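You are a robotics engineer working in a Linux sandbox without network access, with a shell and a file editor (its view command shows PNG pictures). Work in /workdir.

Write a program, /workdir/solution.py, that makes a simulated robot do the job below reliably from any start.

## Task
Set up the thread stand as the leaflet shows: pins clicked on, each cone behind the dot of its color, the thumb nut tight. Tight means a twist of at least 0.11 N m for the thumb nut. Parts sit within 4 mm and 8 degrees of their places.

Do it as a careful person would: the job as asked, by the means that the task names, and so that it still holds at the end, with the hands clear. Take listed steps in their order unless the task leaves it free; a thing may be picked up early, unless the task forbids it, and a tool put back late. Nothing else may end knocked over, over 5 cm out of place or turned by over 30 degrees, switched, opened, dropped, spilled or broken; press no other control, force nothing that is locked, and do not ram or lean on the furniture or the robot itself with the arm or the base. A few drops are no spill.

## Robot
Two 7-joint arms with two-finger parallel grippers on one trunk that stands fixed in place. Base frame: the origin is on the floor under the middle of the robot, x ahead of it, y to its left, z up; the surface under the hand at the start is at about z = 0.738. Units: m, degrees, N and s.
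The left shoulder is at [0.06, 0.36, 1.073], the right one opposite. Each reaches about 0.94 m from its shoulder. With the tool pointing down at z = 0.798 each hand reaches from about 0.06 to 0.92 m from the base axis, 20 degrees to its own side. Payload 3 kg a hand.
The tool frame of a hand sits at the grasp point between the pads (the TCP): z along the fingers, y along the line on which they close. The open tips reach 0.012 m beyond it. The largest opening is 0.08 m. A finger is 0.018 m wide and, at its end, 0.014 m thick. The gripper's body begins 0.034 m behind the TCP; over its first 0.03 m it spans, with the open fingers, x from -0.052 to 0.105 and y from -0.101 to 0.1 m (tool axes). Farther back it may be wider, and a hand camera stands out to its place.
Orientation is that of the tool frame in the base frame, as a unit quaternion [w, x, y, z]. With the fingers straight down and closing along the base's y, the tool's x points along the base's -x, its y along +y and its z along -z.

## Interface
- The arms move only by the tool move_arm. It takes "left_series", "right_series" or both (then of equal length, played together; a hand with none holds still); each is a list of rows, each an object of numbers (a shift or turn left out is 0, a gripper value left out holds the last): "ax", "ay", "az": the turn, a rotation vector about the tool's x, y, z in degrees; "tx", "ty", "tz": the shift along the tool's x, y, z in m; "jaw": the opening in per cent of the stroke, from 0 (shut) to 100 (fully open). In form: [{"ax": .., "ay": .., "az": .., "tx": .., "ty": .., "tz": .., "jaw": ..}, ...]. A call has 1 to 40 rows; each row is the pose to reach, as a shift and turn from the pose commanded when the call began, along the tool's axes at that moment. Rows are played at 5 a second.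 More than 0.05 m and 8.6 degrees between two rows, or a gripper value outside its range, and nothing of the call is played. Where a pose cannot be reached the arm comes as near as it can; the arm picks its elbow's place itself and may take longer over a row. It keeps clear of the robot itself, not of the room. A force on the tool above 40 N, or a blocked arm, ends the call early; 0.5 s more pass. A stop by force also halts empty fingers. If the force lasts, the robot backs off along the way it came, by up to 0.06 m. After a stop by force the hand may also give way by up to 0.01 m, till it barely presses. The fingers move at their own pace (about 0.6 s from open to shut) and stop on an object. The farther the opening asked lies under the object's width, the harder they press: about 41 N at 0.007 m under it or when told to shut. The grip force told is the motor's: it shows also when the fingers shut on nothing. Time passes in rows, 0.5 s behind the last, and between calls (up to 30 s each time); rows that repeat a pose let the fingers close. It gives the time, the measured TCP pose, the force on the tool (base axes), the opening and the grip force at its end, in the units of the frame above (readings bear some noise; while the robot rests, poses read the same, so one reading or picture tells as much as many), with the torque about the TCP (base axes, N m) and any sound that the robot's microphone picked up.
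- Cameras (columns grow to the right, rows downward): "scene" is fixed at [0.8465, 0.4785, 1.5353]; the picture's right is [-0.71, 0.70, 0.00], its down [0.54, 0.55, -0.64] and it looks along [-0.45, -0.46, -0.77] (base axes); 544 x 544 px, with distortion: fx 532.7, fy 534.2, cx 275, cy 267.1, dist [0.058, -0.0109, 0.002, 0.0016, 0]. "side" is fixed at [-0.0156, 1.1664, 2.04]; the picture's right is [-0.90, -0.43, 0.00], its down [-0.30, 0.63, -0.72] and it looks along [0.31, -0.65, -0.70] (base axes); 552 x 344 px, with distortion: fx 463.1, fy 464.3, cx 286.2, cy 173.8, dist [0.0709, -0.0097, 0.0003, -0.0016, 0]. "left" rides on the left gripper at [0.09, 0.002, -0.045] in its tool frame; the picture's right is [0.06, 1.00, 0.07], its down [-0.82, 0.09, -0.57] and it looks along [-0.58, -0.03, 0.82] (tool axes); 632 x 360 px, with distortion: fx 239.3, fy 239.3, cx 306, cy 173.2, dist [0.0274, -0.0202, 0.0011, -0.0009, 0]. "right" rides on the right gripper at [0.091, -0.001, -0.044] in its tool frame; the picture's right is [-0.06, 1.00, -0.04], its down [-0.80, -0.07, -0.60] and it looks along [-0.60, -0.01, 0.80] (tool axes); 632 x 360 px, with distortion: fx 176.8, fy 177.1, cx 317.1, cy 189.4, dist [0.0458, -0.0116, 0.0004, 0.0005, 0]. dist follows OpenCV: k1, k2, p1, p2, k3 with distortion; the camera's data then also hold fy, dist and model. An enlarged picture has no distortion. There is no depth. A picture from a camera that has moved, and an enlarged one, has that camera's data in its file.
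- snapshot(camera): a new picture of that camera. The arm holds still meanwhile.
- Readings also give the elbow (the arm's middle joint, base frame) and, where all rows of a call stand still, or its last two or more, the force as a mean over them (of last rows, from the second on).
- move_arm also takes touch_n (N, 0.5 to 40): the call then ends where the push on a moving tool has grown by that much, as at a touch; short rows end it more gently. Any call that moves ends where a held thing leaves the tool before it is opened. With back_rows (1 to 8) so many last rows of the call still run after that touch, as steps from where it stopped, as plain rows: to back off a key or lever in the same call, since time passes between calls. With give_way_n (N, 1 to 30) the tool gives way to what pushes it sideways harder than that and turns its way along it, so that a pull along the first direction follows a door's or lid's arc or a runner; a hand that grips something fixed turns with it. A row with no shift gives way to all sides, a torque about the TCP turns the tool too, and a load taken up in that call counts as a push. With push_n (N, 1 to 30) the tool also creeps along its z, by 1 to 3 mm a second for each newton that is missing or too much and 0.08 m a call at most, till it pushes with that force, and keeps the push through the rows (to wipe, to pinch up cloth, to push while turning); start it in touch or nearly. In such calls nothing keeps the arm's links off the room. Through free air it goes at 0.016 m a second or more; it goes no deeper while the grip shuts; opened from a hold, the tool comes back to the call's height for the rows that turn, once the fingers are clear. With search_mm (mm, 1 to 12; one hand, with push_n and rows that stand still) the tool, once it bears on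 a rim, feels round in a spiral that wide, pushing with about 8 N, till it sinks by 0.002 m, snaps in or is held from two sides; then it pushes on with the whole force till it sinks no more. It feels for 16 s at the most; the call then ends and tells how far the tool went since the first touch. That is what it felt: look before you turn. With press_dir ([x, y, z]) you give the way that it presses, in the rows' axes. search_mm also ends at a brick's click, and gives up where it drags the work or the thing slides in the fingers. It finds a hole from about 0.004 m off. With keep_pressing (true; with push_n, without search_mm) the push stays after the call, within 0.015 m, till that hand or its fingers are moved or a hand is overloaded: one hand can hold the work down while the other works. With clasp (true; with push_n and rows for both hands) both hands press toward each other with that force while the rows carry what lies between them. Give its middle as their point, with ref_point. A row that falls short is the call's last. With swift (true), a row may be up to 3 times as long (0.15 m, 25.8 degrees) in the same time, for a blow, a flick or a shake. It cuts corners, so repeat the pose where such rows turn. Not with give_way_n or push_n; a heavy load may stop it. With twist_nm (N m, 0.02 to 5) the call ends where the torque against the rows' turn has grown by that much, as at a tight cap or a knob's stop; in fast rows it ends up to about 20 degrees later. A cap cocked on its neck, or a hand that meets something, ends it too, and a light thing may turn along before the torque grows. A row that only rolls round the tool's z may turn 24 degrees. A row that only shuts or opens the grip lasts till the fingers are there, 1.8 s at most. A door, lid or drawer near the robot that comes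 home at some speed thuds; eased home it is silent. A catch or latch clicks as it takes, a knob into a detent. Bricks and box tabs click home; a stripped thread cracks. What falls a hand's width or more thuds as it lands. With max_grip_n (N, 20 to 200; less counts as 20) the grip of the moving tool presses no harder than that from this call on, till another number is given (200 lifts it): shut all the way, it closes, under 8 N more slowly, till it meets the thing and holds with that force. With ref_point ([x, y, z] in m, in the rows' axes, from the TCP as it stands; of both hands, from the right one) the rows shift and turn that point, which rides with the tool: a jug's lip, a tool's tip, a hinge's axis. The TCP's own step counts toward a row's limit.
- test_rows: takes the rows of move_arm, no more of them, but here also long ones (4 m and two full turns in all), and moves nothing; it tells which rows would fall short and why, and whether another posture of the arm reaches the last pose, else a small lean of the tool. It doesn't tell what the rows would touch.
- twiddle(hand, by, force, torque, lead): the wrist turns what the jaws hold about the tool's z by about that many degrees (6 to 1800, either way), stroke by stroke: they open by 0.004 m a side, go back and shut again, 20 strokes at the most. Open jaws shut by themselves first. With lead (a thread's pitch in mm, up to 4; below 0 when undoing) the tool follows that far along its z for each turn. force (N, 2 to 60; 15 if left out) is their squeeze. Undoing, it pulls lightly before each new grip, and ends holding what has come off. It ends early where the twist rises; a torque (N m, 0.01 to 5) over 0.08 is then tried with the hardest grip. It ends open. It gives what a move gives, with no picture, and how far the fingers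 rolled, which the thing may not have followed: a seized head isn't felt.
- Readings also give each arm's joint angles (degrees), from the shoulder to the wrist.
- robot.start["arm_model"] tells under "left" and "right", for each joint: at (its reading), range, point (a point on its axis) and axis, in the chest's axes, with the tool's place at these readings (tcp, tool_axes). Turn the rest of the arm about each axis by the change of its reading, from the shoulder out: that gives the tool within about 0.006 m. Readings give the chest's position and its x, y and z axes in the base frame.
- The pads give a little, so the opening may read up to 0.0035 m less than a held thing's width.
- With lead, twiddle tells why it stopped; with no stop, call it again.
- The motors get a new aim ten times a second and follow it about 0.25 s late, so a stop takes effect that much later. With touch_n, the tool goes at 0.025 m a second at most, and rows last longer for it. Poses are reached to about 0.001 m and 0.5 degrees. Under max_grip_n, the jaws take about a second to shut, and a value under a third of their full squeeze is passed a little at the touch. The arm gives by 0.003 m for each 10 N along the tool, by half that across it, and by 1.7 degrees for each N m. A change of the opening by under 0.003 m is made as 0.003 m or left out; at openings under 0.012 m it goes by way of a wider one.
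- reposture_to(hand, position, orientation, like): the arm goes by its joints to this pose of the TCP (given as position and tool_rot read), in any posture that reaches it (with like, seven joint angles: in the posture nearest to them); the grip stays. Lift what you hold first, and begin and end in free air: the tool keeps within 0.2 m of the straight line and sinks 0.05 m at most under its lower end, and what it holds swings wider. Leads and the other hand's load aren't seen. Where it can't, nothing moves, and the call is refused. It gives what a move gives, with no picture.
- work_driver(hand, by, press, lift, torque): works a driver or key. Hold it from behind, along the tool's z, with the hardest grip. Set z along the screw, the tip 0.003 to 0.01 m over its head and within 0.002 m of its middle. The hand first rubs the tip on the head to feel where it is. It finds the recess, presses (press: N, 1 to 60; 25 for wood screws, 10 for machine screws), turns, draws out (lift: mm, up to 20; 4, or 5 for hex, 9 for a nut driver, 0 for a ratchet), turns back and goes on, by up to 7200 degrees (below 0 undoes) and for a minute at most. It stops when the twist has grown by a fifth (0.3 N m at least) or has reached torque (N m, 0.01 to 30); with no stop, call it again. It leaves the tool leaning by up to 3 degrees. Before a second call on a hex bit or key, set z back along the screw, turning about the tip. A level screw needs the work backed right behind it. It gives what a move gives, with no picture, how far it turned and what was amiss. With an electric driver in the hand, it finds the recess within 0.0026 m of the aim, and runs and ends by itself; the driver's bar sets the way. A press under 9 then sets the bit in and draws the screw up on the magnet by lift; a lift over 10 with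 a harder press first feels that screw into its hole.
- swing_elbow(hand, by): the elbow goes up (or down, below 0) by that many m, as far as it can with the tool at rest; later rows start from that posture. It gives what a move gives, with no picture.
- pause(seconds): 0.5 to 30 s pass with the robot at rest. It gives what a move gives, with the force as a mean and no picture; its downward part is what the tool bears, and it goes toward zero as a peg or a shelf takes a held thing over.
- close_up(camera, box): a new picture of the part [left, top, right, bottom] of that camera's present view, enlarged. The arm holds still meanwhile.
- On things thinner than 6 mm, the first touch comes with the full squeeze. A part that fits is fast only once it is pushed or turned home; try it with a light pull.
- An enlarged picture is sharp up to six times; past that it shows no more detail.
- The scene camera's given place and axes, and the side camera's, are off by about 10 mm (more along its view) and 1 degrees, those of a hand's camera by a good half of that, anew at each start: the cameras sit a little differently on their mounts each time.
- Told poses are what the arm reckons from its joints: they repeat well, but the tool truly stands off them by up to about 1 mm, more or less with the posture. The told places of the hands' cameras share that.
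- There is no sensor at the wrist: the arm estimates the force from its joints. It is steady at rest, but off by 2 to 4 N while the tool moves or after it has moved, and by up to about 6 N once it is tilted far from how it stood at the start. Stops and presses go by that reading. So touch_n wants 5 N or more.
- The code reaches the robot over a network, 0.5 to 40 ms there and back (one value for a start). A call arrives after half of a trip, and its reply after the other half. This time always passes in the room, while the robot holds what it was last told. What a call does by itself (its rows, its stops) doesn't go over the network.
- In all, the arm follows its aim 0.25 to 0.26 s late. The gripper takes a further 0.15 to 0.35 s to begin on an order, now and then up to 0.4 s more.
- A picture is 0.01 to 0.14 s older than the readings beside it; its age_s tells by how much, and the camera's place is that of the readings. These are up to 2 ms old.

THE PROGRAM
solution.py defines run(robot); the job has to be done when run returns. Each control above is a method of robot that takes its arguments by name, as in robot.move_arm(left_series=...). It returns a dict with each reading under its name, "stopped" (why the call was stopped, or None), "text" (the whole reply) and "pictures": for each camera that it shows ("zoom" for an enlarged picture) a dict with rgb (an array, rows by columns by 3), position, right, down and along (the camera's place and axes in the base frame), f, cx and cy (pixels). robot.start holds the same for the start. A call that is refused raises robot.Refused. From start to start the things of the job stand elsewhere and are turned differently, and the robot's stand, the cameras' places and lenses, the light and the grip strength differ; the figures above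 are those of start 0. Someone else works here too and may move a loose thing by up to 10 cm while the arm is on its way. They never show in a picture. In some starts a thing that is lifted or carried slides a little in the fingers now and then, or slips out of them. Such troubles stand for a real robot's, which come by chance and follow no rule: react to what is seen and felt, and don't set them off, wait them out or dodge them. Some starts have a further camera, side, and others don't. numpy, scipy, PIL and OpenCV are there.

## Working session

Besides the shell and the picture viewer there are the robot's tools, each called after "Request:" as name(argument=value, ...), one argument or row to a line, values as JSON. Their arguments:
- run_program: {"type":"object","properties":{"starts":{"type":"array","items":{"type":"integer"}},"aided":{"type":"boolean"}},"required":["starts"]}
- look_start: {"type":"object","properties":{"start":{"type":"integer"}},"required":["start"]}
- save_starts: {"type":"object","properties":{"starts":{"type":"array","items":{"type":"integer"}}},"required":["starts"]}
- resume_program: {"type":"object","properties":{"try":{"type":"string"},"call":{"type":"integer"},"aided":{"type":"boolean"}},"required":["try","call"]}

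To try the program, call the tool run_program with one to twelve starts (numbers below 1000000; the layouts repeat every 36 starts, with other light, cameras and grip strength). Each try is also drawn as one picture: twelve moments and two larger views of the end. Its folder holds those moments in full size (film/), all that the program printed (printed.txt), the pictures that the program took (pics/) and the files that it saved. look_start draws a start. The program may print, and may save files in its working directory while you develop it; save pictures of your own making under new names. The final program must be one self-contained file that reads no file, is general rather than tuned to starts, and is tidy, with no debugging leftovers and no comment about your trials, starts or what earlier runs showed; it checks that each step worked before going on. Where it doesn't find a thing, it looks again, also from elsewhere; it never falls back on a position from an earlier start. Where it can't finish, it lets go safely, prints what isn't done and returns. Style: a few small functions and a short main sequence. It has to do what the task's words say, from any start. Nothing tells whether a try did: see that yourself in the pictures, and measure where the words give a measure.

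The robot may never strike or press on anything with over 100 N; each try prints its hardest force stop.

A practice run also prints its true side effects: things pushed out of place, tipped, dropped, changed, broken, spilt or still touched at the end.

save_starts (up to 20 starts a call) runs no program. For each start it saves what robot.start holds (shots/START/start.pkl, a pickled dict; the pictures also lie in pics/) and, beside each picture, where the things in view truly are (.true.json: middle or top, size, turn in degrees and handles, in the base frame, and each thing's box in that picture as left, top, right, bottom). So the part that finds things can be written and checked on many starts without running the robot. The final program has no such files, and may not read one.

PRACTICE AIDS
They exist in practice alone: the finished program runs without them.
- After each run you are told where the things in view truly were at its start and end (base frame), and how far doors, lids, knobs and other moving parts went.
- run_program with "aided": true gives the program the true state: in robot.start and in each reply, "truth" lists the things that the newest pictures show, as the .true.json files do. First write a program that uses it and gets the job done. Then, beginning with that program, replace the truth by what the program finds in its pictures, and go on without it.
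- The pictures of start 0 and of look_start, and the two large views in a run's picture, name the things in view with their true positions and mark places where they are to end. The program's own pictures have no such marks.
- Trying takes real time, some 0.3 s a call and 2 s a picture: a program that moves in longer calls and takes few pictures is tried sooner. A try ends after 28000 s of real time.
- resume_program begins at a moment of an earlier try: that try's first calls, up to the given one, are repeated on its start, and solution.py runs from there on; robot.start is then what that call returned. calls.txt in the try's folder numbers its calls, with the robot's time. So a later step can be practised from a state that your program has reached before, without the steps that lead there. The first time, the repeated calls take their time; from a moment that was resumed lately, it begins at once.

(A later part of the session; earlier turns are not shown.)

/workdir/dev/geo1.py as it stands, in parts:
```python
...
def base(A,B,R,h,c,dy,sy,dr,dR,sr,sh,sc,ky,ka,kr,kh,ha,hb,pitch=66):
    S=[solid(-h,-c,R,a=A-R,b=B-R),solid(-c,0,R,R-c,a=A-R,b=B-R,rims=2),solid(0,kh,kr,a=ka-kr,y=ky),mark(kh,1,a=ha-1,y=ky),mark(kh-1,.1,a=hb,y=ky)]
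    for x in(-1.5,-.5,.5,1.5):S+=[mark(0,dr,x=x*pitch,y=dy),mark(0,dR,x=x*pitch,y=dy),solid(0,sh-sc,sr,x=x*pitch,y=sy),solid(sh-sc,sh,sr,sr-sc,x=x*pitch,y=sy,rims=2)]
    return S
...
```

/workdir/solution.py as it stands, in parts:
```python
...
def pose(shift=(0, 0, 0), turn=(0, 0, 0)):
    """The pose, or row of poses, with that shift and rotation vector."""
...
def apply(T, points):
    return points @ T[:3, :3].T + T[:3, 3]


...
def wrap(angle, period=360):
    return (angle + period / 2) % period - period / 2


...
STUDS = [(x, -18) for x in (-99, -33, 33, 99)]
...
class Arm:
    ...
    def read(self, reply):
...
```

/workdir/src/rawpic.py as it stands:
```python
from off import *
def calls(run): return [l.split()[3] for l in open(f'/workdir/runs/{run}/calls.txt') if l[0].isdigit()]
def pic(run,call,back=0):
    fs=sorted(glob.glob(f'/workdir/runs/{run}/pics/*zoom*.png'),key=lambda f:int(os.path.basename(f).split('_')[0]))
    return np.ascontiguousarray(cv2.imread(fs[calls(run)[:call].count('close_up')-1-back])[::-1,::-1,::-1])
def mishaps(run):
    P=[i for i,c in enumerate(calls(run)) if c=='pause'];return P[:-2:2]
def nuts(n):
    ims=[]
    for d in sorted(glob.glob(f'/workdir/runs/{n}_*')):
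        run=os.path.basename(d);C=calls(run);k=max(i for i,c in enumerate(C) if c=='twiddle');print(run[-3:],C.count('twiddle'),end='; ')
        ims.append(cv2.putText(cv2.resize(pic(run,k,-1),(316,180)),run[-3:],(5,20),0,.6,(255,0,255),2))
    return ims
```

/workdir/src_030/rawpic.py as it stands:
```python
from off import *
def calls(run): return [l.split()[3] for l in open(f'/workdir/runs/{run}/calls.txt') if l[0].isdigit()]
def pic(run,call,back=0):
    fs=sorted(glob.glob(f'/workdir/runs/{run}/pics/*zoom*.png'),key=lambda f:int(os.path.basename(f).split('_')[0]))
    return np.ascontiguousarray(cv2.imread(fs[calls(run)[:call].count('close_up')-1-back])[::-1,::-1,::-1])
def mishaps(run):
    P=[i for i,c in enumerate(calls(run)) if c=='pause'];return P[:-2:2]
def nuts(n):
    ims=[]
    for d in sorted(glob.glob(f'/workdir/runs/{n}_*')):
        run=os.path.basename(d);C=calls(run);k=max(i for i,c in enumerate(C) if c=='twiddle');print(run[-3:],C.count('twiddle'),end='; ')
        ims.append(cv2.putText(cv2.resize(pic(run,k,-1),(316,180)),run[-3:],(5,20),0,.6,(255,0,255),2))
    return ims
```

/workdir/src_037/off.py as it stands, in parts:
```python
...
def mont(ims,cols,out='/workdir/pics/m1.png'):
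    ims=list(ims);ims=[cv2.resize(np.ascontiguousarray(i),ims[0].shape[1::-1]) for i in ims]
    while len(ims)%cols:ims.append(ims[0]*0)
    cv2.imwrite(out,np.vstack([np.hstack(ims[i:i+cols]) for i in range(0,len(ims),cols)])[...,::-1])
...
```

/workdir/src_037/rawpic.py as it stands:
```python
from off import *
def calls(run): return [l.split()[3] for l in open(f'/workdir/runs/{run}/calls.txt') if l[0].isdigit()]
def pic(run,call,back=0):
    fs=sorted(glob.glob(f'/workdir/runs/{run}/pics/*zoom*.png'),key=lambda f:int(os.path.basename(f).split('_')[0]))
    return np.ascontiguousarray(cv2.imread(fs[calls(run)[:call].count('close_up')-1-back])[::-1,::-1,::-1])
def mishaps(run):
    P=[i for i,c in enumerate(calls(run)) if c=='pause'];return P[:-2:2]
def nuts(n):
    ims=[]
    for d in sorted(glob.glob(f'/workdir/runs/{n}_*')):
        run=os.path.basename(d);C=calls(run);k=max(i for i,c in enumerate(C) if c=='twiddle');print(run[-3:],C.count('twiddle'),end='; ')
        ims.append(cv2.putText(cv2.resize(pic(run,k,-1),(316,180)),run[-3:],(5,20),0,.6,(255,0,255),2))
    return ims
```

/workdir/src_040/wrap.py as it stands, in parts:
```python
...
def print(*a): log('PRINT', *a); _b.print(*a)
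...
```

Request:
run_program(
  starts=[284,285,286,287,288,289,290,291,292,293,294,295],
)

```text
start 284: the program ran to its end; ended at 1304 s after 662 calls; force stops 0; side effects: none; picture: runs/040_start284/film.png
truly, at the start (base frame, m): thread stand base middle [0.647, 0.015, 0.764], turned -134.0 degrees; cone holder middle [0.433, -0.015, 0.763], turned -167.0 degrees; red thread cone middle [0.806, 0.218, 0.783], turned 64.0 degrees; cone holder middle [0.417, -0.163, 0.763], turned 34.0 degrees; blue thread cone middle [0.896, 0.259, 0.783], turned 108.0 degrees; cone holder middle [0.498, -0.107, 0.763], turned 125.0 degrees; yellow thread cone middle [0.829, 0.305, 0.783], turned 60.0 degrees; cone holder middle [0.499, -0.211, 0.763], turned -138.0 degrees; black thread cone middle [0.903, 0.145, 0.783], turned -130.0 degrees; lower mast middle [0.638, -0.218, 0.8], turned -133.0 degrees; upper mast middle [0.583, -0.277, 0.808], turned 142.0 degrees; thread guide bar middle [0.789, -0.069, 0.757], turned -138.0 degrees; spool pin middle [0.734, 0.22, 0.753], turned -54.0 degrees; spool pin middle [0.609, 0.135, 0.784], turned -70.0 degrees; spool pin middle [0.575, 0.101, 0.784], turned -103.0 degrees; spool pin middle [0.507, 0.046, 0.784], turned -108.0 degrees
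truly, at the end (base frame, m): thread stand base middle [0.647, 0.015, 0.764], turned -134.0 degrees; cone holder middle [0.612, 0.004, 0.794], turned -61.0 degrees; red thread cone middle [0.702, 0.098, 0.818], turned 64.0 degrees; cone holder middle [0.702, 0.099, 0.794], turned -130.0 degrees; blue thread cone middle [0.656, 0.051, 0.818], turned 18.0 degrees; cone holder middle [0.566, -0.044, 0.794], turned 123.0 degrees; yellow thread cone middle [0.611, 0.005, 0.818], turned 45.0 degrees; cone holder middle [0.657, 0.051, 0.794], turned 43.0 degrees; black thread cone middle [0.566, -0.043, 0.818], turned -85.0 degrees; lower mast middle [0.679, -0.015, 0.819], turned -47.0 degrees; upper mast middle [0.68, -0.015, 0.917], turned -135.0 degrees; thread guide bar middle [0.679, -0.016, 0.964], turned -136.0 degrees; spool pin middle [0.702, 0.099, 0.802], turned 121.0 degrees; spool pin middle [0.612, 0.004, 0.802], turned 92.0 degrees; spool pin middle [0.657, 0.051, 0.803], turned 91.0 degrees; spool pin middle [0.566, -0.044, 0.802], turned 102.0 degrees
the holder has been moved; looking again

start 285: the program ran to its end; ended at 1583 s after 853 calls; force stops 0; side effects: none; picture: runs/040_start285/film.png
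truly, at the start (base frame, m): thread stand base middle [0.655, 0.043, 0.762], turned -123.0 degrees; cone holder middle [0.475, -0.193, 0.761], turned -51.0 degrees; red thread cone middle [0.746, 0.26, 0.781], turned -10.0 degrees; cone holder middle [0.343, -0.135, 0.761], turned 35.0 degrees; blue thread cone middle [0.827, 0.202, 0.781], turned 55.0 degrees; cone holder middle [0.647, -0.148, 0.761], turned -169.0 degrees; yellow thread cone middle [0.866, 0.308, 0.781], turned 79.0 degrees; cone holder middle [0.511, -0.246, 0.761], turned 47.0 degrees; black thread cone middle [0.783, 0.361, 0.781], turned -166.0 degrees; lower mast middle [0.635, -0.194, 0.798], turned 153.0 degrees; upper mast middle [0.587, -0.258, 0.806], turned 44.0 degrees; thread guide bar middle [0.76, -0.023, 0.755], turned 51.0 degrees; spool pin middle [0.646, 0.206, 0.782], turned -106.0 degrees; spool pin middle [0.573, 0.149, 0.782], turned -46.0 degrees; spool pin middle [0.538, 0.056, 0.751], turned 4.0 degrees; spool pin middle [0.507, 0.015, 0.751], turned -16.0 degrees
truly, at the end (base frame, m): thread stand base middle [0.655, 0.043, 0.762], turned -123.0 degrees; cone holder middle [0.622, 0.024, 0.792], turned 159.0 degrees; red thread cone middle [0.692, 0.136, 0.816], turned -40.0 degrees; cone holder middle [0.693, 0.136, 0.793], turned -130.0 degrees; blue thread cone middle [0.658, 0.08, 0.816], turned -65.0 degrees; cone holder middle [0.658, 0.08, 0.793], turned -49.0 degrees; yellow thread cone middle [0.623, 0.024, 0.816], turned 79.0 degrees; cone holder middle [0.585, -0.03, 0.793], turned 91.0 degrees; black thread cone middle [0.585, -0.03, 0.816], turned 60.0 degrees; lower mast middle [0.692, 0.019, 0.817], turned 53.0 degrees; upper mast middle [0.692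, 0.019, 0.915], turned -33.0 degrees; thread guide bar middle [0.692, 0.019, 0.962], turned -126.0 degrees; spool pin middle [0.622, 0.025, 0.801], turned 57.0 degrees; spool pin middle [0.585, -0.03, 0.801], turned 124.0 degrees; spool pin middle [0.657, 0.08, 0.801], turned 131.0 degrees; spool pin middle [0.693, 0.135, 0.801], turned 102.0 degrees
the cone did not come up; looking again
the guide bar did not come up; looking again

start 286: the program ran to its end; ended at 1421 s after 741 calls; force stops 0; side effects: none; picture: runs/040_start286/film.png
truly, at the start (base frame, m): thread stand base middle [0.681, -0.002, 0.77], turned -142.0 degrees; cone holder middle [0.418, -0.159, 0.769], turned 66.0 degrees; red thread cone middle [0.913, 0.213, 0.788], turned 131.0 degrees; cone holder middle [0.365, -0.109, 0.769], turned -169.0 degrees; blue thread cone middle [0.789, 0.174, 0.788], turned 137.0 degrees; cone holder middle [0.497, -0.265, 0.769], turned -24.0 degrees; yellow thread cone middle [0.761, 0.306, 0.788], turned -176.0 degrees; cone holder middle [0.635, -0.189, 0.769], turned -141.0 degrees; black thread cone middle [0.879, 0.153, 0.788], turned -117.0 degrees; lower mast middle [0.581, -0.307, 0.806], turned 42.0 degrees; upper mast middle [0.63, -0.244, 0.814], turned 61.0 degrees; thread guide bar middle [0.761, -0.065, 0.763], turned 43.0 degrees; spool pin middle [0.667, 0.205, 0.759], turned 131.0 degrees; spool pin middle [0.62, 0.109, 0.759], turned -87.0 degrees; spool pin middle [0.563, 0.044, 0.79], turned -5.0 degrees; spool pin middle [0.484, -0.053, 0.759], turned 62.0 degrees
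truly, at the end (base frame, m): thread stand base middle [0.681, -0.002, 0.77], turned -142.0 degrees; cone holder middle [0.643, -0.008, 0.8], turned 67.0 degrees; red thread cone middle [0.747, 0.072, 0.824], turned 27.0 degrees; cone holder middle [0.748, 0.073, 0.8], turned 11.0 degrees; blue thread cone middle [0.695, 0.033, 0.823], turned -13.0 degrees; cone holder middle [0.695, 0.033, 0.8], turned -145.0 degrees; yellow thread cone middle [0.642, -0.008, 0.823], turned 139.0 degrees; cone holder middle [0.592, -0.048, 0.8], turned -151.0 degrees; black thread cone middle [0.592, -0.048, 0.823], turned -86.0 degrees; lower mast middle [0.708, -0.037, 0.825], turned 33.0 degrees; upper mast middle [0.708, -0.037, 0.923], turned 127.0 degrees; thread guide bar middle [0.708, -0.037, 0.97], turned 35.0 degrees; spool pin middle [0.696, 0.032, 0.808], turned 99.0 degrees; spool pin middle [0.748, 0.073, 0.809], turned 99.0 degrees; spool pin middle [0.643, -0.008, 0.808], turned 143.0 degrees; spool pin middle [0.591, -0.049, 0.808], turned 115.0 degrees
the pin did not come up; looking again
the holder has been moved; looking again

start 287: the program ran to its end; ended at 1554 s after 812 calls; force stops 0; side effects: none; picture: runs/040_start287/film.png
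truly, at the start (base frame, m): thread stand base middle [0.68, 0.03, 0.763], turned -136.0 degrees; cone holder middle [0.427, -0.164, 0.762], turned 171.0 degrees; red thread cone middle [0.927, 0.211, 0.782], turned 47.0 degrees; cone holder middle [0.53, 0.042, 0.762], turned -49.0 degrees; blue thread cone middle [0.833, 0.183, 0.782], turned 72.0 degrees; cone holder middle [0.506, -0.273, 0.762], turned -52.0 degrees; yellow thread cone middle [0.85, 0.275, 0.782], turned 40.0 degrees; cone holder middle [0.5, -0.088, 0.762], turned 75.0 degrees; black thread cone middle [0.866, 0.099, 0.782], turned 176.0 degrees; lower mast middle [0.609, -0.209, 0.799], turned -129.0 degrees; upper mast middle [0.549, -0.262, 0.807], turned -58.0 degrees; thread guide bar middle [0.77, -0.061, 0.756], turned 44.0 degrees; spool pin middle [0.683, 0.219, 0.783], turned -69.0 degrees; spool pin middle [0.646, 0.125, 0.783], turned 159.0 degrees; spool pin middle [0.587, 0.117, 0.783], turned -37.0 degrees; spool pin middle [0.49, 0.011, 0.752], turned -15.0 degrees
truly, at the end (base frame, m): thread stand base middle [0.681, 0.03, 0.763], turned -136.0 degrees; cone holder middle [0.597, -0.027, 0.793], turned -55.0 degrees; red thread cone middle [0.739, 0.111, 0.816], turned -43.0 degrees; cone holder middle [0.739, 0.112, 0.793], turned -148.0 degrees; blue thread cone middle [0.69, 0.066, 0.817], turned 28.0 degrees; cone holder middle [0.691, 0.066, 0.793], turned 128.0 degrees; yellow thread cone middle [0.644, 0.02, 0.817], turned 11.0 degrees; cone holder middle [0.644, 0.02, 0.793], turned -150.0 degrees; black thread cone middle [0.597, -0.027, 0.817], turned -155.0 degrees; lower mast middle [0.711, -0.002, 0.818], turned -47.0 degrees; upper mast middle [0.711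, -0.002, 0.916], turned 45.0 degrees; thread guide bar middle [0.711, -0.002, 0.963], turned 42.0 degrees; spool pin middle [0.645, 0.02, 0.801], turned -83.0 degrees; spool pin middle [0.597, -0.027, 0.801], turned 173.0 degrees; spool pin middle [0.692, 0.066, 0.801], turned -128.0 degrees; spool pin middle [0.739, 0.112, 0.801], turned 144.0 degrees
the left hand was stopped on its way, or lost its load; looking again
the holder has been moved; looking again
the left hand was stopped on its way, or lost its load; looking again

start 288: the program ran to its end; ended at 1132 s after 579 calls; force stops 0; side effects: none; picture: runs/040_start288/film.png
truly, at the start (base frame, m): thread stand base middle [0.466, 0.098, 0.769], turned -89.0 degrees; cone holder middle [0.59, -0.263, 0.768], turned -81.0 degrees; red thread cone middle [0.381, 0.372, 0.787], turned -141.0 degrees; cone holder middle [0.383, -0.242, 0.768], turned 102.0 degrees; blue thread cone middle [0.527, 0.306, 0.787], turned 96.0 degrees; cone holder middle [0.454, -0.17, 0.768], turned 141.0 degrees; yellow thread cone middle [0.432, 0.271, 0.787], turned 132.0 degrees; cone holder middle [0.528, -0.231, 0.768], turned 2.0 degrees; black thread cone middle [0.457, 0.379, 0.787], turned -83.0 degrees; lower mast middle [0.594, -0.136, 0.805], turned -89.0 degrees; upper mast middle [0.595, -0.216, 0.813], turned -89.0 degrees; thread guide bar middle [0.591, 0.101, 0.762], turned 82.0 degrees; spool pin middle [0.337, 0.193, 0.758], turned 57.0 degrees; spool pin middle [0.338, 0.106, 0.789], turned 150.0 degrees; spool pin middle [0.338, 0.023, 0.789], turned 128.0 degrees; spool pin middle [0.365, -0.045, 0.789], turned 74.0 degrees
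truly, at the end (base frame, m): thread stand base middle [0.466, 0.098, 0.769], turned -89.0 degrees; cone holder middle [0.446, 0.197, 0.799], turned -51.0 degrees; red thread cone middle [0.446, 0.196, 0.822], turned -81.0 degrees; cone holder middle [0.447, 0.131, 0.799], turned -93.0 degrees; blue thread cone middle [0.448, 0.131, 0.822], turned 67.0 degrees; cone holder middle [0.449, -0.001, 0.799], turned -85.0 degrees; yellow thread cone middle [0.449, 0.065, 0.822], turned 102.0 degrees; cone holder middle [0.448, 0.065, 0.799], turned -29.0 degrees; black thread cone middle [0.45, -0.001, 0.822], turned -142.0 degrees; lower mast middle [0.51, 0.099, 0.824], turned -93.0 degrees; upper mast middle [0.51, 0.099, 0.922], turned -89.0 degrees; thread guide bar middle [0.51, 0.099, 0.969], turned 88.0 degrees; spool pin middle [0.446, 0.197, 0.807], turned 15.0 degrees; spool pin middle [0.447, 0.131, 0.807], turned -162.0 degrees; spool pin middle [0.45, -0.001, 0.807], turned 127.0 degrees; spool pin middle [0.449, 0.065, 0.807], turned 152.0 degrees

start 289: the program ran to its end; ended at 1203 s after 615 calls; force stops 0; side effects: none; picture: runs/040_start289/film.png
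truly, at the start (base frame, m): thread stand base middle [0.443, 0.07, 0.759], turned -80.0 degrees; cone holder middle [0.511, -0.112, 0.758], turned 28.0 degrees; red thread cone middle [0.322, 0.344, 0.777], turned -137.0 degrees; cone holder middle [0.324, -0.273, 0.758], turned 88.0 degrees; blue thread cone middle [0.444, 0.325, 0.777], turned 139.0 degrees; cone holder middle [0.29, -0.088, 0.758], turned -91.0 degrees; yellow thread cone middle [0.39, 0.27, 0.777], turned -20.0 degrees; cone holder middle [0.377, -0.274, 0.758], turned 124.0 degrees; black thread cone middle [0.382, 0.401, 0.777], turned 86.0 degrees; lower mast middle [0.568, -0.213, 0.795], turned 14.0 degrees; upper mast middle [0.561, -0.134, 0.802], turned -175.0 degrees; thread guide bar middle [0.545, 0.102, 0.752], turned -72.0 degrees; spool pin middle [0.292, 0.267, 0.748], turned 140.0 degrees; spool pin middle [0.316, 0.088, 0.779], turned 131.0 degrees; spool pin middle [0.277, 0.038, 0.779], turned -128.0 degrees; spool pin middle [0.294, -0.014, 0.779], turned -156.0 degrees
truly, at the end (base frame, m): thread stand base middle [0.443, 0.07, 0.759], turned -80.0 degrees; cone holder middle [0.431, 0.034, 0.789], turned -32.0 degrees; red thread cone middle [0.409, 0.164, 0.813], turned 103.0 degrees; cone holder middle [0.42, 0.099, 0.788], turned -92.0 degrees; blue thread cone middle [0.42, 0.099, 0.812], turned -116.0 degrees; cone holder middle [0.443, -0.031, 0.789], turned -107.0 degrees; yellow thread cone middle [0.431, 0.035, 0.812], turned -110.0 degrees; cone holder middle [0.408, 0.164, 0.789], turned -85.0 degrees; black thread cone middle [0.442, -0.031, 0.813], turned 26.0 degrees; lower mast middle [0.487, 0.077, 0.814], turned -84.0 degrees; upper mast middle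 [0.487, 0.077, 0.911], turned -170.0 degrees; thread guide bar middle [0.487, 0.077, 0.959], turned -83.0 degrees; spool pin middle [0.409, 0.164, 0.797], turned 9.0 degrees; spool pin middle [0.42, 0.099, 0.797], turned -170.0 degrees; spool pin middle [0.443, -0.031, 0.797], turned -170.0 degrees; spool pin middle [0.431, 0.034, 0.797], turned 130.0 degrees

start 290: the program ran to its end; ended at 1298 s after 679 calls; force stops 0; side effects: none; picture: runs/040_start290/film.png
truly, at the start (base frame, m): thread stand base middle [0.691, 0.023, 0.772], turned -134.0 degrees; cone holder middle [0.422, -0.183, 0.771], turned 60.0 degrees; red thread cone middle [0.876, 0.234, 0.79], turned -69.0 degrees; cone holder middle [0.599, -0.342, 0.771], turned -32.0 degrees; blue thread cone middle [0.842, 0.316, 0.79], turned 55.0 degrees; cone holder middle [0.534, -0.294, 0.771], turned -84.0 degrees; yellow thread cone middle [0.884, 0.165, 0.79], turned 66.0 degrees; cone holder middle [0.46, -0.133, 0.771], turned 61.0 degrees; black thread cone middle [0.792, 0.189, 0.79], turned 11.0 degrees; lower mast middle [0.6, -0.293, 0.808], turned -136.0 degrees; upper mast middle [0.649, -0.23, 0.816], turned 52.0 degrees; thread guide bar middle [0.773, -0.036, 0.762], turned 42.0 degrees; spool pin middle [0.659, 0.182, 0.761], turned 173.0 degrees; spool pin middle [0.593, 0.107, 0.792], turned 91.0 degrees; spool pin middle [0.576, 0.043, 0.792], turned -102.0 degrees; spool pin middle [0.493, -0.033, 0.761], turned 152.0 degrees
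truly, at the end (base frame, m): thread stand base middle [0.691, 0.023, 0.772], turned -134.0 degrees; cone holder middle [0.747, 0.107, 0.802], turned 105.0 degrees; red thread cone middle [0.746, 0.107, 0.826], turned -9.0 degrees; cone holder middle [0.701, 0.059, 0.802], turned -50.0 degrees; blue thread cone middle [0.7, 0.058, 0.826], turned 10.0 degrees; cone holder middle [0.655, 0.011, 0.802], turned 141.0 degrees; yellow thread cone middle [0.655, 0.01, 0.825], turned -24.0 degrees; cone holder middle [0.609, -0.037, 0.802], turned -164.0 degrees; black thread cone middle [0.609, -0.037, 0.825], turned -34.0 degrees; lower mast middle [0.723, -0.008, 0.827], turned -48.0 degrees; upper mast middle [0.723, -0.008, 0.925], turned 135.0 degrees; thread guide bar middle [0.723, -0.008, 0.972], turned -136.0 degrees; spool pin middle [0.747, 0.107, 0.81], turned 151.0 degrees; spool pin middle [0.655, 0.011, 0.81], turned -102.0 degrees; spool pin middle [0.61, -0.036, 0.81], turned 61.0 degrees; spool pin middle [0.701, 0.059, 0.81], turned -59.0 degrees

start 291: the program ran to its end; ended at 1332 s after 686 calls; force stops 0; side effects: none; picture: runs/040_start291/film.png
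truly, at the start (base frame, m): thread stand base middle [0.655, -0.004, 0.762], turned -136.0 degrees; cone holder middle [0.676, -0.159, 0.761], turned -173.0 degrees; red thread cone middle [0.944, 0.258, 0.781], turned -117.0 degrees; cone holder middle [0.42, -0.054, 0.761], turned -79.0 degrees; blue thread cone middle [0.862, 0.312, 0.781], turned 162.0 degrees; cone holder middle [0.466, -0.155, 0.761], turned -119.0 degrees; yellow thread cone middle [0.9, 0.127, 0.781], turned 178.0 degrees; cone holder middle [0.542, -0.31, 0.758], turned -123.0 degrees; black thread cone middle [0.849, 0.19, 0.781], turned 82.0 degrees; lower mast middle [0.559, -0.236, 0.798], turned 134.0 degrees; upper mast middle [0.619, -0.184, 0.806], turned -39.0 degrees; thread guide bar middle [0.776, -0.036, 0.755], turned 50.0 degrees; spool pin middle [0.684, 0.216, 0.782], turned -38.0 degrees; spool pin middle [0.627, 0.18, 0.782], turned 96.0 degrees; spool pin middle [0.586, 0.103, 0.782], turned 136.0 degrees; spool pin middle [0.477, 0.002, 0.751], turned 16.0 degrees
truly, at the end (base frame, m): thread stand base middle [0.655, -0.004, 0.762], turned -136.0 degrees; cone holder middle [0.572, -0.061, 0.792], turned 21.0 degrees; red thread cone middle [0.712, 0.077, 0.816], turned 139.0 degrees; cone holder middle [0.618, -0.015, 0.793], turned 60.0 degrees; blue thread cone middle [0.666, 0.031, 0.816], turned 177.0 degrees; cone holder middle [0.666, 0.031, 0.792], turned 76.0 degrees; yellow thread cone middle [0.617, -0.015, 0.816], turned 27.0 degrees; cone holder middle [0.713, 0.077, 0.792], turned -170.0 degrees; black thread cone middle [0.572, -0.06, 0.816], turned 98.0 degrees; lower mast middle [0.685, -0.036, 0.817], turned -136.0 degrees; upper mast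 middle [0.685, -0.036, 0.915], turned -133.0 degrees; thread guide bar middle [0.685, -0.036, 0.962], turned 43.0 degrees; spool pin middle [0.618, -0.014, 0.801], turned -67.0 degrees; spool pin middle [0.666, 0.031, 0.8], turned -90.0 degrees; spool pin middle [0.713, 0.078, 0.801], turned -15.0 degrees; spool pin middle [0.572, -0.061, 0.8], turned 119.0 degrees
the cone did not come up; looking again

start 292: the program ran to its end; ended at 1392 s after 715 calls; force stops 0; side effects: none; picture: runs/040_start292/film.png
truly, at the start (base frame, m): thread stand base middle [0.707, 0.031, 0.773], turned -130.0 degrees; cone holder middle [0.481, -0.251, 0.772], turned -20.0 degrees; red thread cone middle [0.939, 0.212, 0.792], turned 21.0 degrees; cone holder middle [0.473, -0.171, 0.772], turned 161.0 degrees; blue thread cone middle [0.902, 0.147, 0.792], turned -16.0 degrees; cone holder middle [0.543, -0.097, 0.772], turned -59.0 degrees; yellow thread cone middle [0.845, 0.296, 0.792], turned -114.0 degrees; cone holder middle [0.673, -0.273, 0.769], turned 24.0 degrees; black thread cone middle [0.822, 0.219, 0.792], turned 64.0 degrees; lower mast middle [0.577, -0.288, 0.809], turned 139.0 degrees; upper mast middle [0.633, -0.231, 0.817], turned 55.0 degrees; thread guide bar middle [0.801, -0.097, 0.764], turned 32.0 degrees; spool pin middle [0.716, 0.196, 0.762], turned 41.0 degrees; spool pin middle [0.659, 0.138, 0.762], turned 22.0 degrees; spool pin middle [0.606, 0.09, 0.762], turned -82.0 degrees; spool pin middle [0.546, 0.034, 0.762], turned 171.0 degrees
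truly, at the end (base frame, m): thread stand base middle [0.707, 0.031, 0.773], turned -130.0 degrees; cone holder middle [0.715, 0.068, 0.803], turned 145.0 degrees; red thread cone middle [0.756, 0.119, 0.827], turned -69.0 degrees; cone holder middle [0.672, 0.018, 0.803], turned 45.0 degrees; blue thread cone middle [0.715, 0.068, 0.827], turned -106.0 degrees; cone holder middle [0.629, -0.032, 0.803], turned 33.0 degrees; yellow thread cone middle [0.671, 0.019, 0.827], turned -69.0 degrees; cone holder middle [0.757, 0.119, 0.803], turned -85.0 degrees; black thread cone middle [0.629, -0.033, 0.827], turned 34.0 degrees; lower mast middle [0.74, 0.003, 0.828], turned 141.0 degrees; upper mast middle [0.74, 0.003, 0.926], turned 141.0 degrees; thread guide bar middle [0.74, 0.003, 0.973], turned 48.0 degrees; spool pin middle [0.757, 0.118, 0.812], turned 97.0 degrees; spool pin middle [0.715, 0.068, 0.811], turned 126.0 degrees; spool pin middle [0.672, 0.018, 0.812], turned 127.0 degrees; spool pin middle [0.629, -0.032, 0.812], turned -100.0 degrees
the holder has been moved; looking again

start 293: the program ran to its end; ended at 1360 s after 729 calls; force stops 0; side effects: none; picture: runs/040_start293/film.png
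truly, at the start (base frame, m): thread stand base middle [0.702, 0.133, 0.775], turned -136.0 degrees; cone holder middle [0.553, -0.164, 0.774], turned 117.0 degrees; red thread cone middle [0.8, 0.417, 0.793], turned -67.0 degrees; cone holder middle [0.47, -0.143, 0.774], turned 68.0 degrees; blue thread cone middle [0.872, 0.273, 0.793], turned -156.0 degrees; cone holder middle [0.594, -0.053, 0.774], turned -63.0 degrees; yellow thread cone middle [0.869, 0.368, 0.793], turned -118.0 degrees; cone holder middle [0.369, -0.034, 0.774], turned 67.0 degrees; black thread cone middle [0.799, 0.326, 0.793], turned 48.0 degrees; lower mast middle [0.653, -0.128, 0.811], turned 135.0 degrees; upper mast middle [0.604, -0.191, 0.818], turned 150.0 degrees; thread guide bar middle [0.794, 0.041, 0.768], turned -128.0 degrees; spool pin middle [0.708, 0.303, 0.764], turned -3.0 degrees; spool pin middle [0.639, 0.222, 0.764], turned -51.0 degrees; spool pin middle [0.578, 0.141, 0.764], turned -116.0 degrees; spool pin middle [0.533, 0.104, 0.795], turned -26.0 degrees
truly, at the end (base frame, m): thread stand base middle [0.702, 0.133, 0.775], turned -136.0 degrees; cone holder middle [0.713, 0.169, 0.805], turned -50.0 degrees; red thread cone middle [0.76, 0.216, 0.828], turned -127.0 degrees; cone holder middle [0.761, 0.216, 0.805], turned 98.0 degrees; blue thread cone middle [0.713, 0.169, 0.828], turned -132.0 degrees; cone holder middle [0.666, 0.123, 0.804], turned -137.0 degrees; yellow thread cone middle [0.665, 0.123, 0.828], turned -43.0 degrees; cone holder middle [0.618, 0.077, 0.805], turned 81.0 degrees; black thread cone middle [0.619, 0.077, 0.828], turned 153.0 degrees; lower mast middle [0.733, 0.102, 0.83], turned 132.0 degrees; upper mast middle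 [0.732, 0.102, 0.927], turned -135.0 degrees; thread guide bar middle [0.733, 0.101, 0.975], turned -137.0 degrees; spool pin middle [0.761, 0.215, 0.813], turned 107.0 degrees; spool pin middle [0.713, 0.169, 0.813], turned 136.0 degrees; spool pin middle [0.666, 0.123, 0.813], turned 154.0 degrees; spool pin middle [0.619, 0.077, 0.813], turned -31.0 degrees
the thumb nut has been moved; looking again

start 294: the program ran to its end; ended at 1122 s after 557 calls; force stops 0; side effects: none; picture: runs/040_start294/film.png
truly, at the start (base frame, m): thread stand base middle [0.681, 0.013, 0.767], turned -133.0 degrees; cone holder middle [0.48, -0.275, 0.764], turned -55.0 degrees; red thread cone middle [0.918, 0.232, 0.786], turned -103.0 degrees; cone holder middle [0.349, -0.118, 0.766], turned 89.0 degrees; blue thread cone middle [0.915, 0.15, 0.786], turned 164.0 degrees; cone holder middle [0.435, -0.078, 0.766], turned -82.0 degrees; yellow thread cone middle [0.814, 0.197, 0.786], turned 16.0 degrees; cone holder middle [0.526, -0.141, 0.766], turned -11.0 degrees; black thread cone middle [0.81, 0.318, 0.786], turned 31.0 degrees; lower mast middle [0.586, -0.29, 0.803], turned -141.0 degrees; upper mast middle [0.638, -0.23, 0.811], turned 58.0 degrees; thread guide bar middle [0.792, -0.039, 0.76], turned -138.0 degrees; spool pin middle [0.702, 0.226, 0.756], turned -147.0 degrees; spool pin middle [0.615, 0.112, 0.787], turned 148.0 degrees; spool pin middle [0.551, 0.067, 0.787], turned -57.0 degrees; spool pin middle [0.521, 0.009, 0.787], turned 15.0 degrees
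truly, at the end (base frame, m): thread stand base middle [0.681, 0.013, 0.767], turned -133.0 degrees; cone holder middle [0.644, 0.001, 0.798], turned 77.0 degrees; red thread cone middle [0.735, 0.097, 0.821], turned -148.0 degrees; blue thread cone middle [0.689, 0.049, 0.821], turned 75.0 degrees; cone holder middle [0.689, 0.049, 0.797], turned 98.0 degrees; yellow thread cone middle [0.643, 0.0, 0.821], turned 31.0 degrees; cone holder middle [0.6, -0.048, 0.797], turned -41.0 degrees; black thread cone middle [0.6, -0.049, 0.821], turned 1.0 degrees; lower mast middle [0.713, -0.017, 0.822], turned -135.0 degrees; upper mast middle [0.713, -0.017, 0.92], turned -42.0 degrees; thread guide bar middle [0.713, -0.017, 0.967], turned -135.0 degrees; spool pin middle [0.735, 0.097, 0.806], turned 96.0 degrees; spool pin middle [0.645, 0.001, 0.806], turned -58.0 degrees; spool pin middle [0.6, -0.048, 0.805], turned 137.0 degrees; spool pin middle [0.69, 0.049, 0.806], turned -178.0 degrees; thumb nut middle [0.713, -0.017, 0.98], turned 53.0 degrees

start 295: the program ran to its end; ended at 1228 s after 627 calls; force stops 0; side effects: none; picture: runs/040_start295/film.png
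truly, at the start (base frame, m): thread stand base middle [0.669, 0.035, 0.77], turned -130.0 degrees; cone holder middle [0.367, -0.113, 0.769], turned -91.0 degrees; red thread cone middle [0.858, 0.173, 0.789], turned 154.0 degrees; cone holder middle [0.398, -0.184, 0.769], turned 1.0 degrees; blue thread cone middle [0.74, 0.317, 0.789], turned -70.0 degrees; cone holder middle [0.542, -0.145, 0.769], turned 178.0 degrees; yellow thread cone middle [0.823, 0.257, 0.789], turned 10.0 degrees; cone holder middle [0.48, -0.234, 0.769], turned -159.0 degrees; black thread cone middle [0.766, 0.213, 0.789], turned 83.0 degrees; lower mast middle [0.644, -0.217, 0.806], turned -114.0 degrees; upper mast middle [0.599, -0.283, 0.814], turned 46.0 degrees; thread guide bar middle [0.751, -0.06, 0.761], turned 30.0 degrees; spool pin middle [0.626, 0.175, 0.759], turned 75.0 degrees; spool pin middle [0.596, 0.116, 0.759], turned -62.0 degrees; spool pin middle [0.559, 0.07, 0.759], turned -4.0 degrees; spool pin middle [0.447, -0.057, 0.759], turned 159.0 degrees
truly, at the end (base frame, m): thread stand base middle [0.669, 0.035, 0.77], turned -130.0 degrees; cone holder middle [0.719, 0.123, 0.8], turned 82.0 degrees; red thread cone middle [0.72, 0.122, 0.824], turned 20.0 degrees; cone holder middle [0.592, -0.029, 0.8], turned 15.0 degrees; blue thread cone middle [0.676, 0.073, 0.824], turned -131.0 degrees; cone holder middle [0.634, 0.021, 0.8], turned -79.0 degrees; yellow thread cone middle [0.634, 0.021, 0.824], turned 160.0 degrees; cone holder middle [0.676, 0.072, 0.8], turned 8.0 degrees; black thread cone middle [0.591, -0.03, 0.824], turned -112.0 degrees; lower mast middle [0.703, 0.006, 0.825], turned -40.0 degrees; upper mast middle [0.703, 0.006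, 0.923], turned 141.0 degrees; thread guide bar middle [0.703, 0.006, 0.97], turned 48.0 degrees; spool pin middle [0.677, 0.072, 0.808], turned 110.0 degrees; spool pin middle [0.634, 0.022, 0.808], turned 121.0 degrees; spool pin middle [0.719, 0.123, 0.808], turned 117.0 degrees; spool pin middle [0.592, -0.029, 0.808], turned -106.0 degrees
```

```bash
cd /workdir/src; python - <<'E'
from rawpic import *
mont(nuts('040'),4)
im=cv2.imread('/workdir/pics/m1.png');s=1300/im.shape[1];cv2.imwrite('/workdir/pics/m1.png',cv2.resize(im,None,fx=s,fy=s,interpolation=cv2.INTER_AREA))
# end truth as reported: base(x,y,z,yaw); cones red, blue, yellow, black; bar(x,y,z,yaw)
R={284:((647,15,764,-134),[(702,98,818),(656,51,818),(611,5,818),(566,-43,818)],(679,-16,964,-136)),
285:((655,43,762,-123),[(692,136,816),(658,80,816),(623,24,816),(585,-30,816)],(692,19,962,-126)),
286:((681,-2,770,-142),[(747,72,824),(695,33,823),(642,-8,823),(592,-48,823)],(708,-37,970,35)),
287:((681,30,763,-136),[(739,111,816),(690,66,817),(644,20,817),(597,-27,817)],(711,-2,963,42)),
288:((466,98,769,-89),[(446,196,822),(448,131,822),(449,65,822),(450,-1,822)],(510,99,969,88)),
289:((443,70,759,-80),[(409,164,813),(420,99,812),(431,35,812),(442,-31,813)],(487,77,959,-83)),
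290:((691,23,772,-134),[(746,107,826),(700,58,826),(655,10,825),(609,-37,825)],(723,-8,972,-136)),
291:((655,-4,762,-136),[(712,77,816),(666,31,816),(617,-15,816),(572,-60,816)],(685,-36,962,43)),
292:((707,31,773,-130),[(756,119,827),(715,68,827),(671,19,827),(629,-33,827)],(740,3,973,48)),
293:((702,133,775,-136),[(760,216,828),(713,169,828),(665,123,828),(619,77,828)],(733,101,975,-137)),
294:((681,13,767,-133),[(735,97,821),(689,49,821),(643,0,821),(600,-49,821)],(713,-17,967,-135)),
295:((669,35,770,-130),[(720,122,824),(676,73,824),(634,21,824),(591,-30,824)],(703,6,970,48))}
for s,(b,c,bar) in R.items():
    T=inv(pose(b[:3],b[3]*Z));want=np.array([(*p,53.5) for p in STUDS])
    print(s,'worst cone mm',norm(apply(T,np.array(c))-want,axis=1).max().round(1),'bar mm',norm(apply(T,np.array(bar[:3]))-[0,44,200]).round(1),'bar deg',wrap(bar[3]-b[3],180),'twiddles',open(f'/workdir/runs/040_start{s}/calls.txt').read().count('twiddle'))
E
cmp ../solution.py ../runs/040_start295/solution.py && echo same file
```

```text
284 5; 285 5; 286 5; 287 5; 288 5; 289 5; 290 5; 291 5; 292 5; 293 5; 294 5; 295 5; 284 worst cone mm 1.3 bar mm 0.6 bar deg -2.0 twiddles 5
285 worst cone mm 1.9 bar mm 0.1 bar deg -3.0 twiddles 5
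286 worst cone mm 2.0 bar mm 0.3 bar deg -3.0 twiddles 5
287 worst cone mm 2.3 bar mm 0.7 bar deg -2.0 twiddles 5
288 worst cone mm 0.9 bar mm 0.2 bar deg -3.0 twiddles 5
289 worst cone mm 1.1 bar mm 0.9 bar deg -3.0 twiddles 5
290 worst cone mm 1.8 bar mm 0.6 bar deg -2.0 twiddles 5
291 worst cone mm 2.1 bar mm 0.7 bar deg -1.0 twiddles 5
292 worst cone mm 2.0 bar mm 0.8 bar deg -2.0 twiddles 5
293 worst cone mm 1.5 bar mm 0.6 bar deg -1.0 twiddles 5
294 worst cone mm 2.6 bar mm 0.2 bar deg -2.0 twiddles 5
295 worst cone mm 1.3 bar mm 0.8 bar deg -2.0 twiddles 5
same file
```

View /workdir/runs/040_start294/film.png

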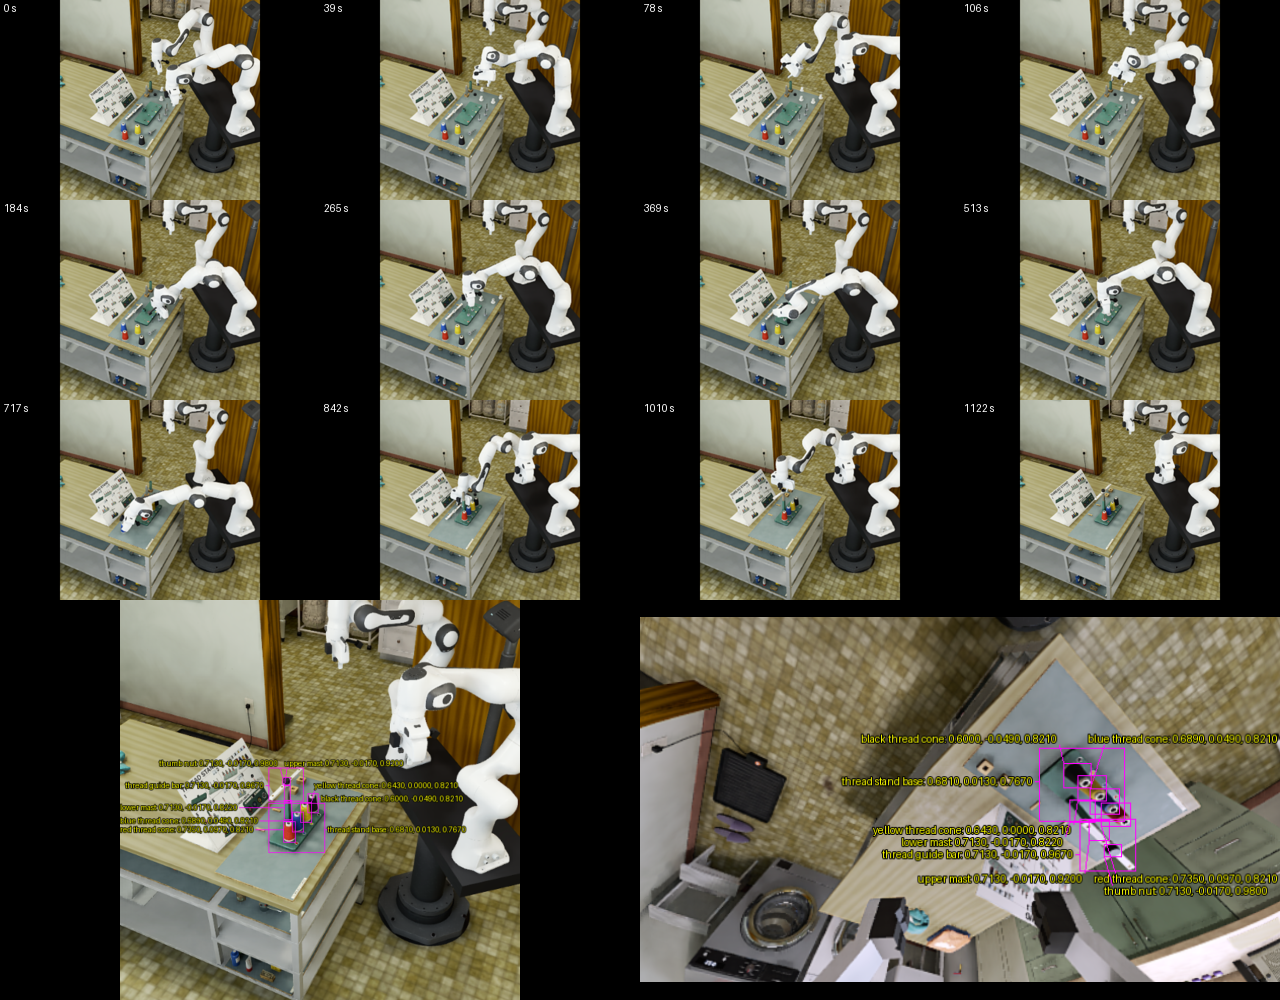

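View /workdir/pics/m1.png

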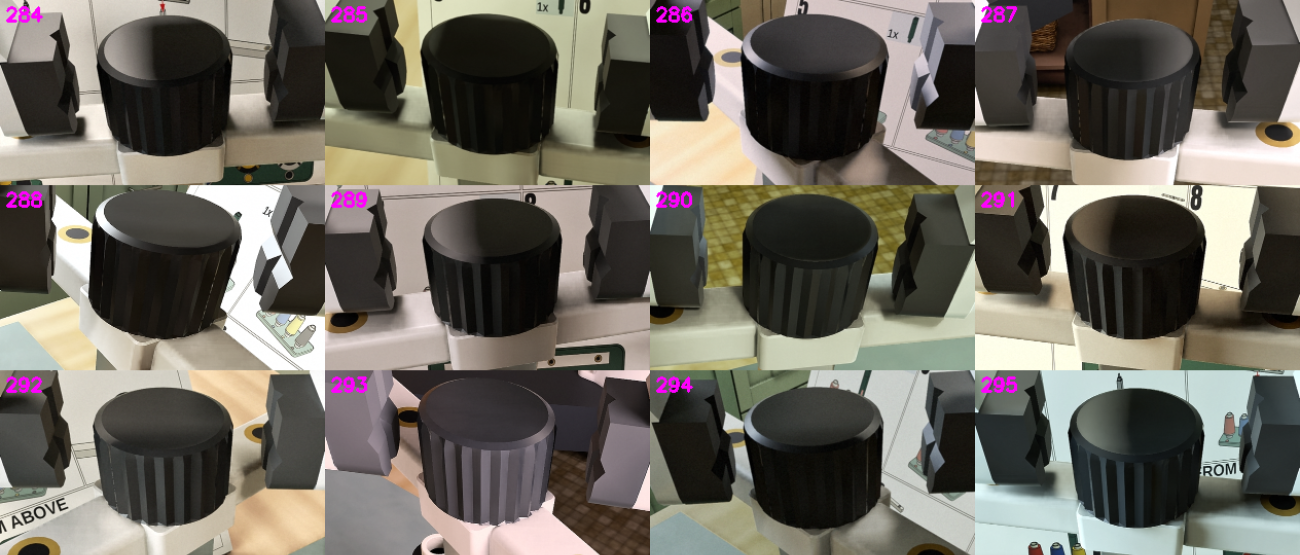

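```bash
cd /workdir/src; cat rawpic.py seq.py; for s in 285 286 287 291; do python - $s <<'E'
import sys,subprocess
from rawpic import *
run='040_start'+sys.argv[1]
for c in mishaps(run):
    print(run,c,subprocess.run(['python','seq.py',run,str(c-7),str(c+5)],capture_output=True,text=True).stdout.split('\n')[-2])
E
done
```

```text
from off import *
def calls(run): return [l.split()[3] for l in open(f'/workdir/runs/{run}/calls.txt') if l[0].isdigit()]
def pic(run,call,back=0):
    fs=sorted(glob.glob(f'/workdir/runs/{run}/pics/*zoom*.png'),key=lambda f:int(os.path.basename(f).split('_')[0]))
    return np.ascontiguousarray(cv2.imread(fs[calls(run)[:call].count('close_up')-1-back])[::-1,::-1,::-1])
def mishaps(run):
    P=[i for i,c in enumerate(calls(run)) if c=='pause'];return P[:-2:2]
def nuts(n):
    ims=[]
    for d in sorted(glob.glob(f'/workdir/runs/{n}_*')):
        run=os.path.basename(d);C=calls(run);k=max(i for i,c in enumerate(C) if c=='twiddle');print(run[-3:],C.count('twiddle'),end='; ')
        ims.append(cv2.putText(cv2.resize(pic(run,k,-1),(316,180)),run[-3:],(5,20),0,.6,(255,0,255),2))
    return ims
from rawpic import *
def seq(run,a,b):
    L=[l.split() for l in open(f'/workdir/runs/{run}/calls.txt') if l[0].isdigit()]
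    o=[]
    for p,l in zip(L[a-2:b-1],L[a-1:b]):
        o.append(f"{l[0]}{l[3][0]}"+(f"{float(l[1])-float(p[1]):.1f}" if l[3][0] in 'mrsp' else '')+(' '.join(l[4:])[:70].join('[]') if l[4:] else ''))
    print(' '.join(o))
if __name__=='__main__':
    run=sys.argv[1];print(mishaps(run))
    for a,b in zip(sys.argv[2::2],sys.argv[3::2]): seq(run,int(a),int(b))
040_start285 434 427m2.9 428c 429m3.8 430c 431m3.8 432m1.7 433m3.0 434m0.7 435p1.1 436m1.1 437m2.3 438p1.1 439m0.9
040_start285 630 623m2.9 624c 625m3.8 626c 627m4.3 628m1.1 629m2.8 630m0.7 631p1.0 632m1.0 633p1.0 634m1.1 635m2.4
040_start286 231 224m3.1 225c 226m3.8 227c 228m4.1 229m1.2 230m2.3 231m0.7 232p1.0 233m1.0 234m2.3 235p1.1 236m0.7
040_start286 431 424m2.9 425t 426m5.1 427m0.9 428s1.1 429c 430m3.8 431c 432p1.1 433m1.2 434p1.0 435m0.9 436m2.4
040_start287 270 263m3.7 264c 265m4.1 266m1.1 267m3.4 268c 269t 270m1.3 271p1.1 272m1.1 273m2.4 274p1.0 275m0.7
040_start287 415 408c 409m4.5 410t 411m5.1 412m5.2 413c 414m3.8 415c 416p1.1 417m1.1 418p1.1 419m0.9 420m2.3
040_start287 544 537m3.8 538c 539m3.9 540m1.6 541m3.3 542c 543t 544m1.3 545p1.0 546m1.5 547m2.3 548p1.1 549m1.5
040_start291 393 386c 387m3.8 388m2.0 389m1.7 390m0.7 391m1.3 392m1.1 393m2.1 394p1.0 395m0.9 396m2.3 397p1.0 398m1.5
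```

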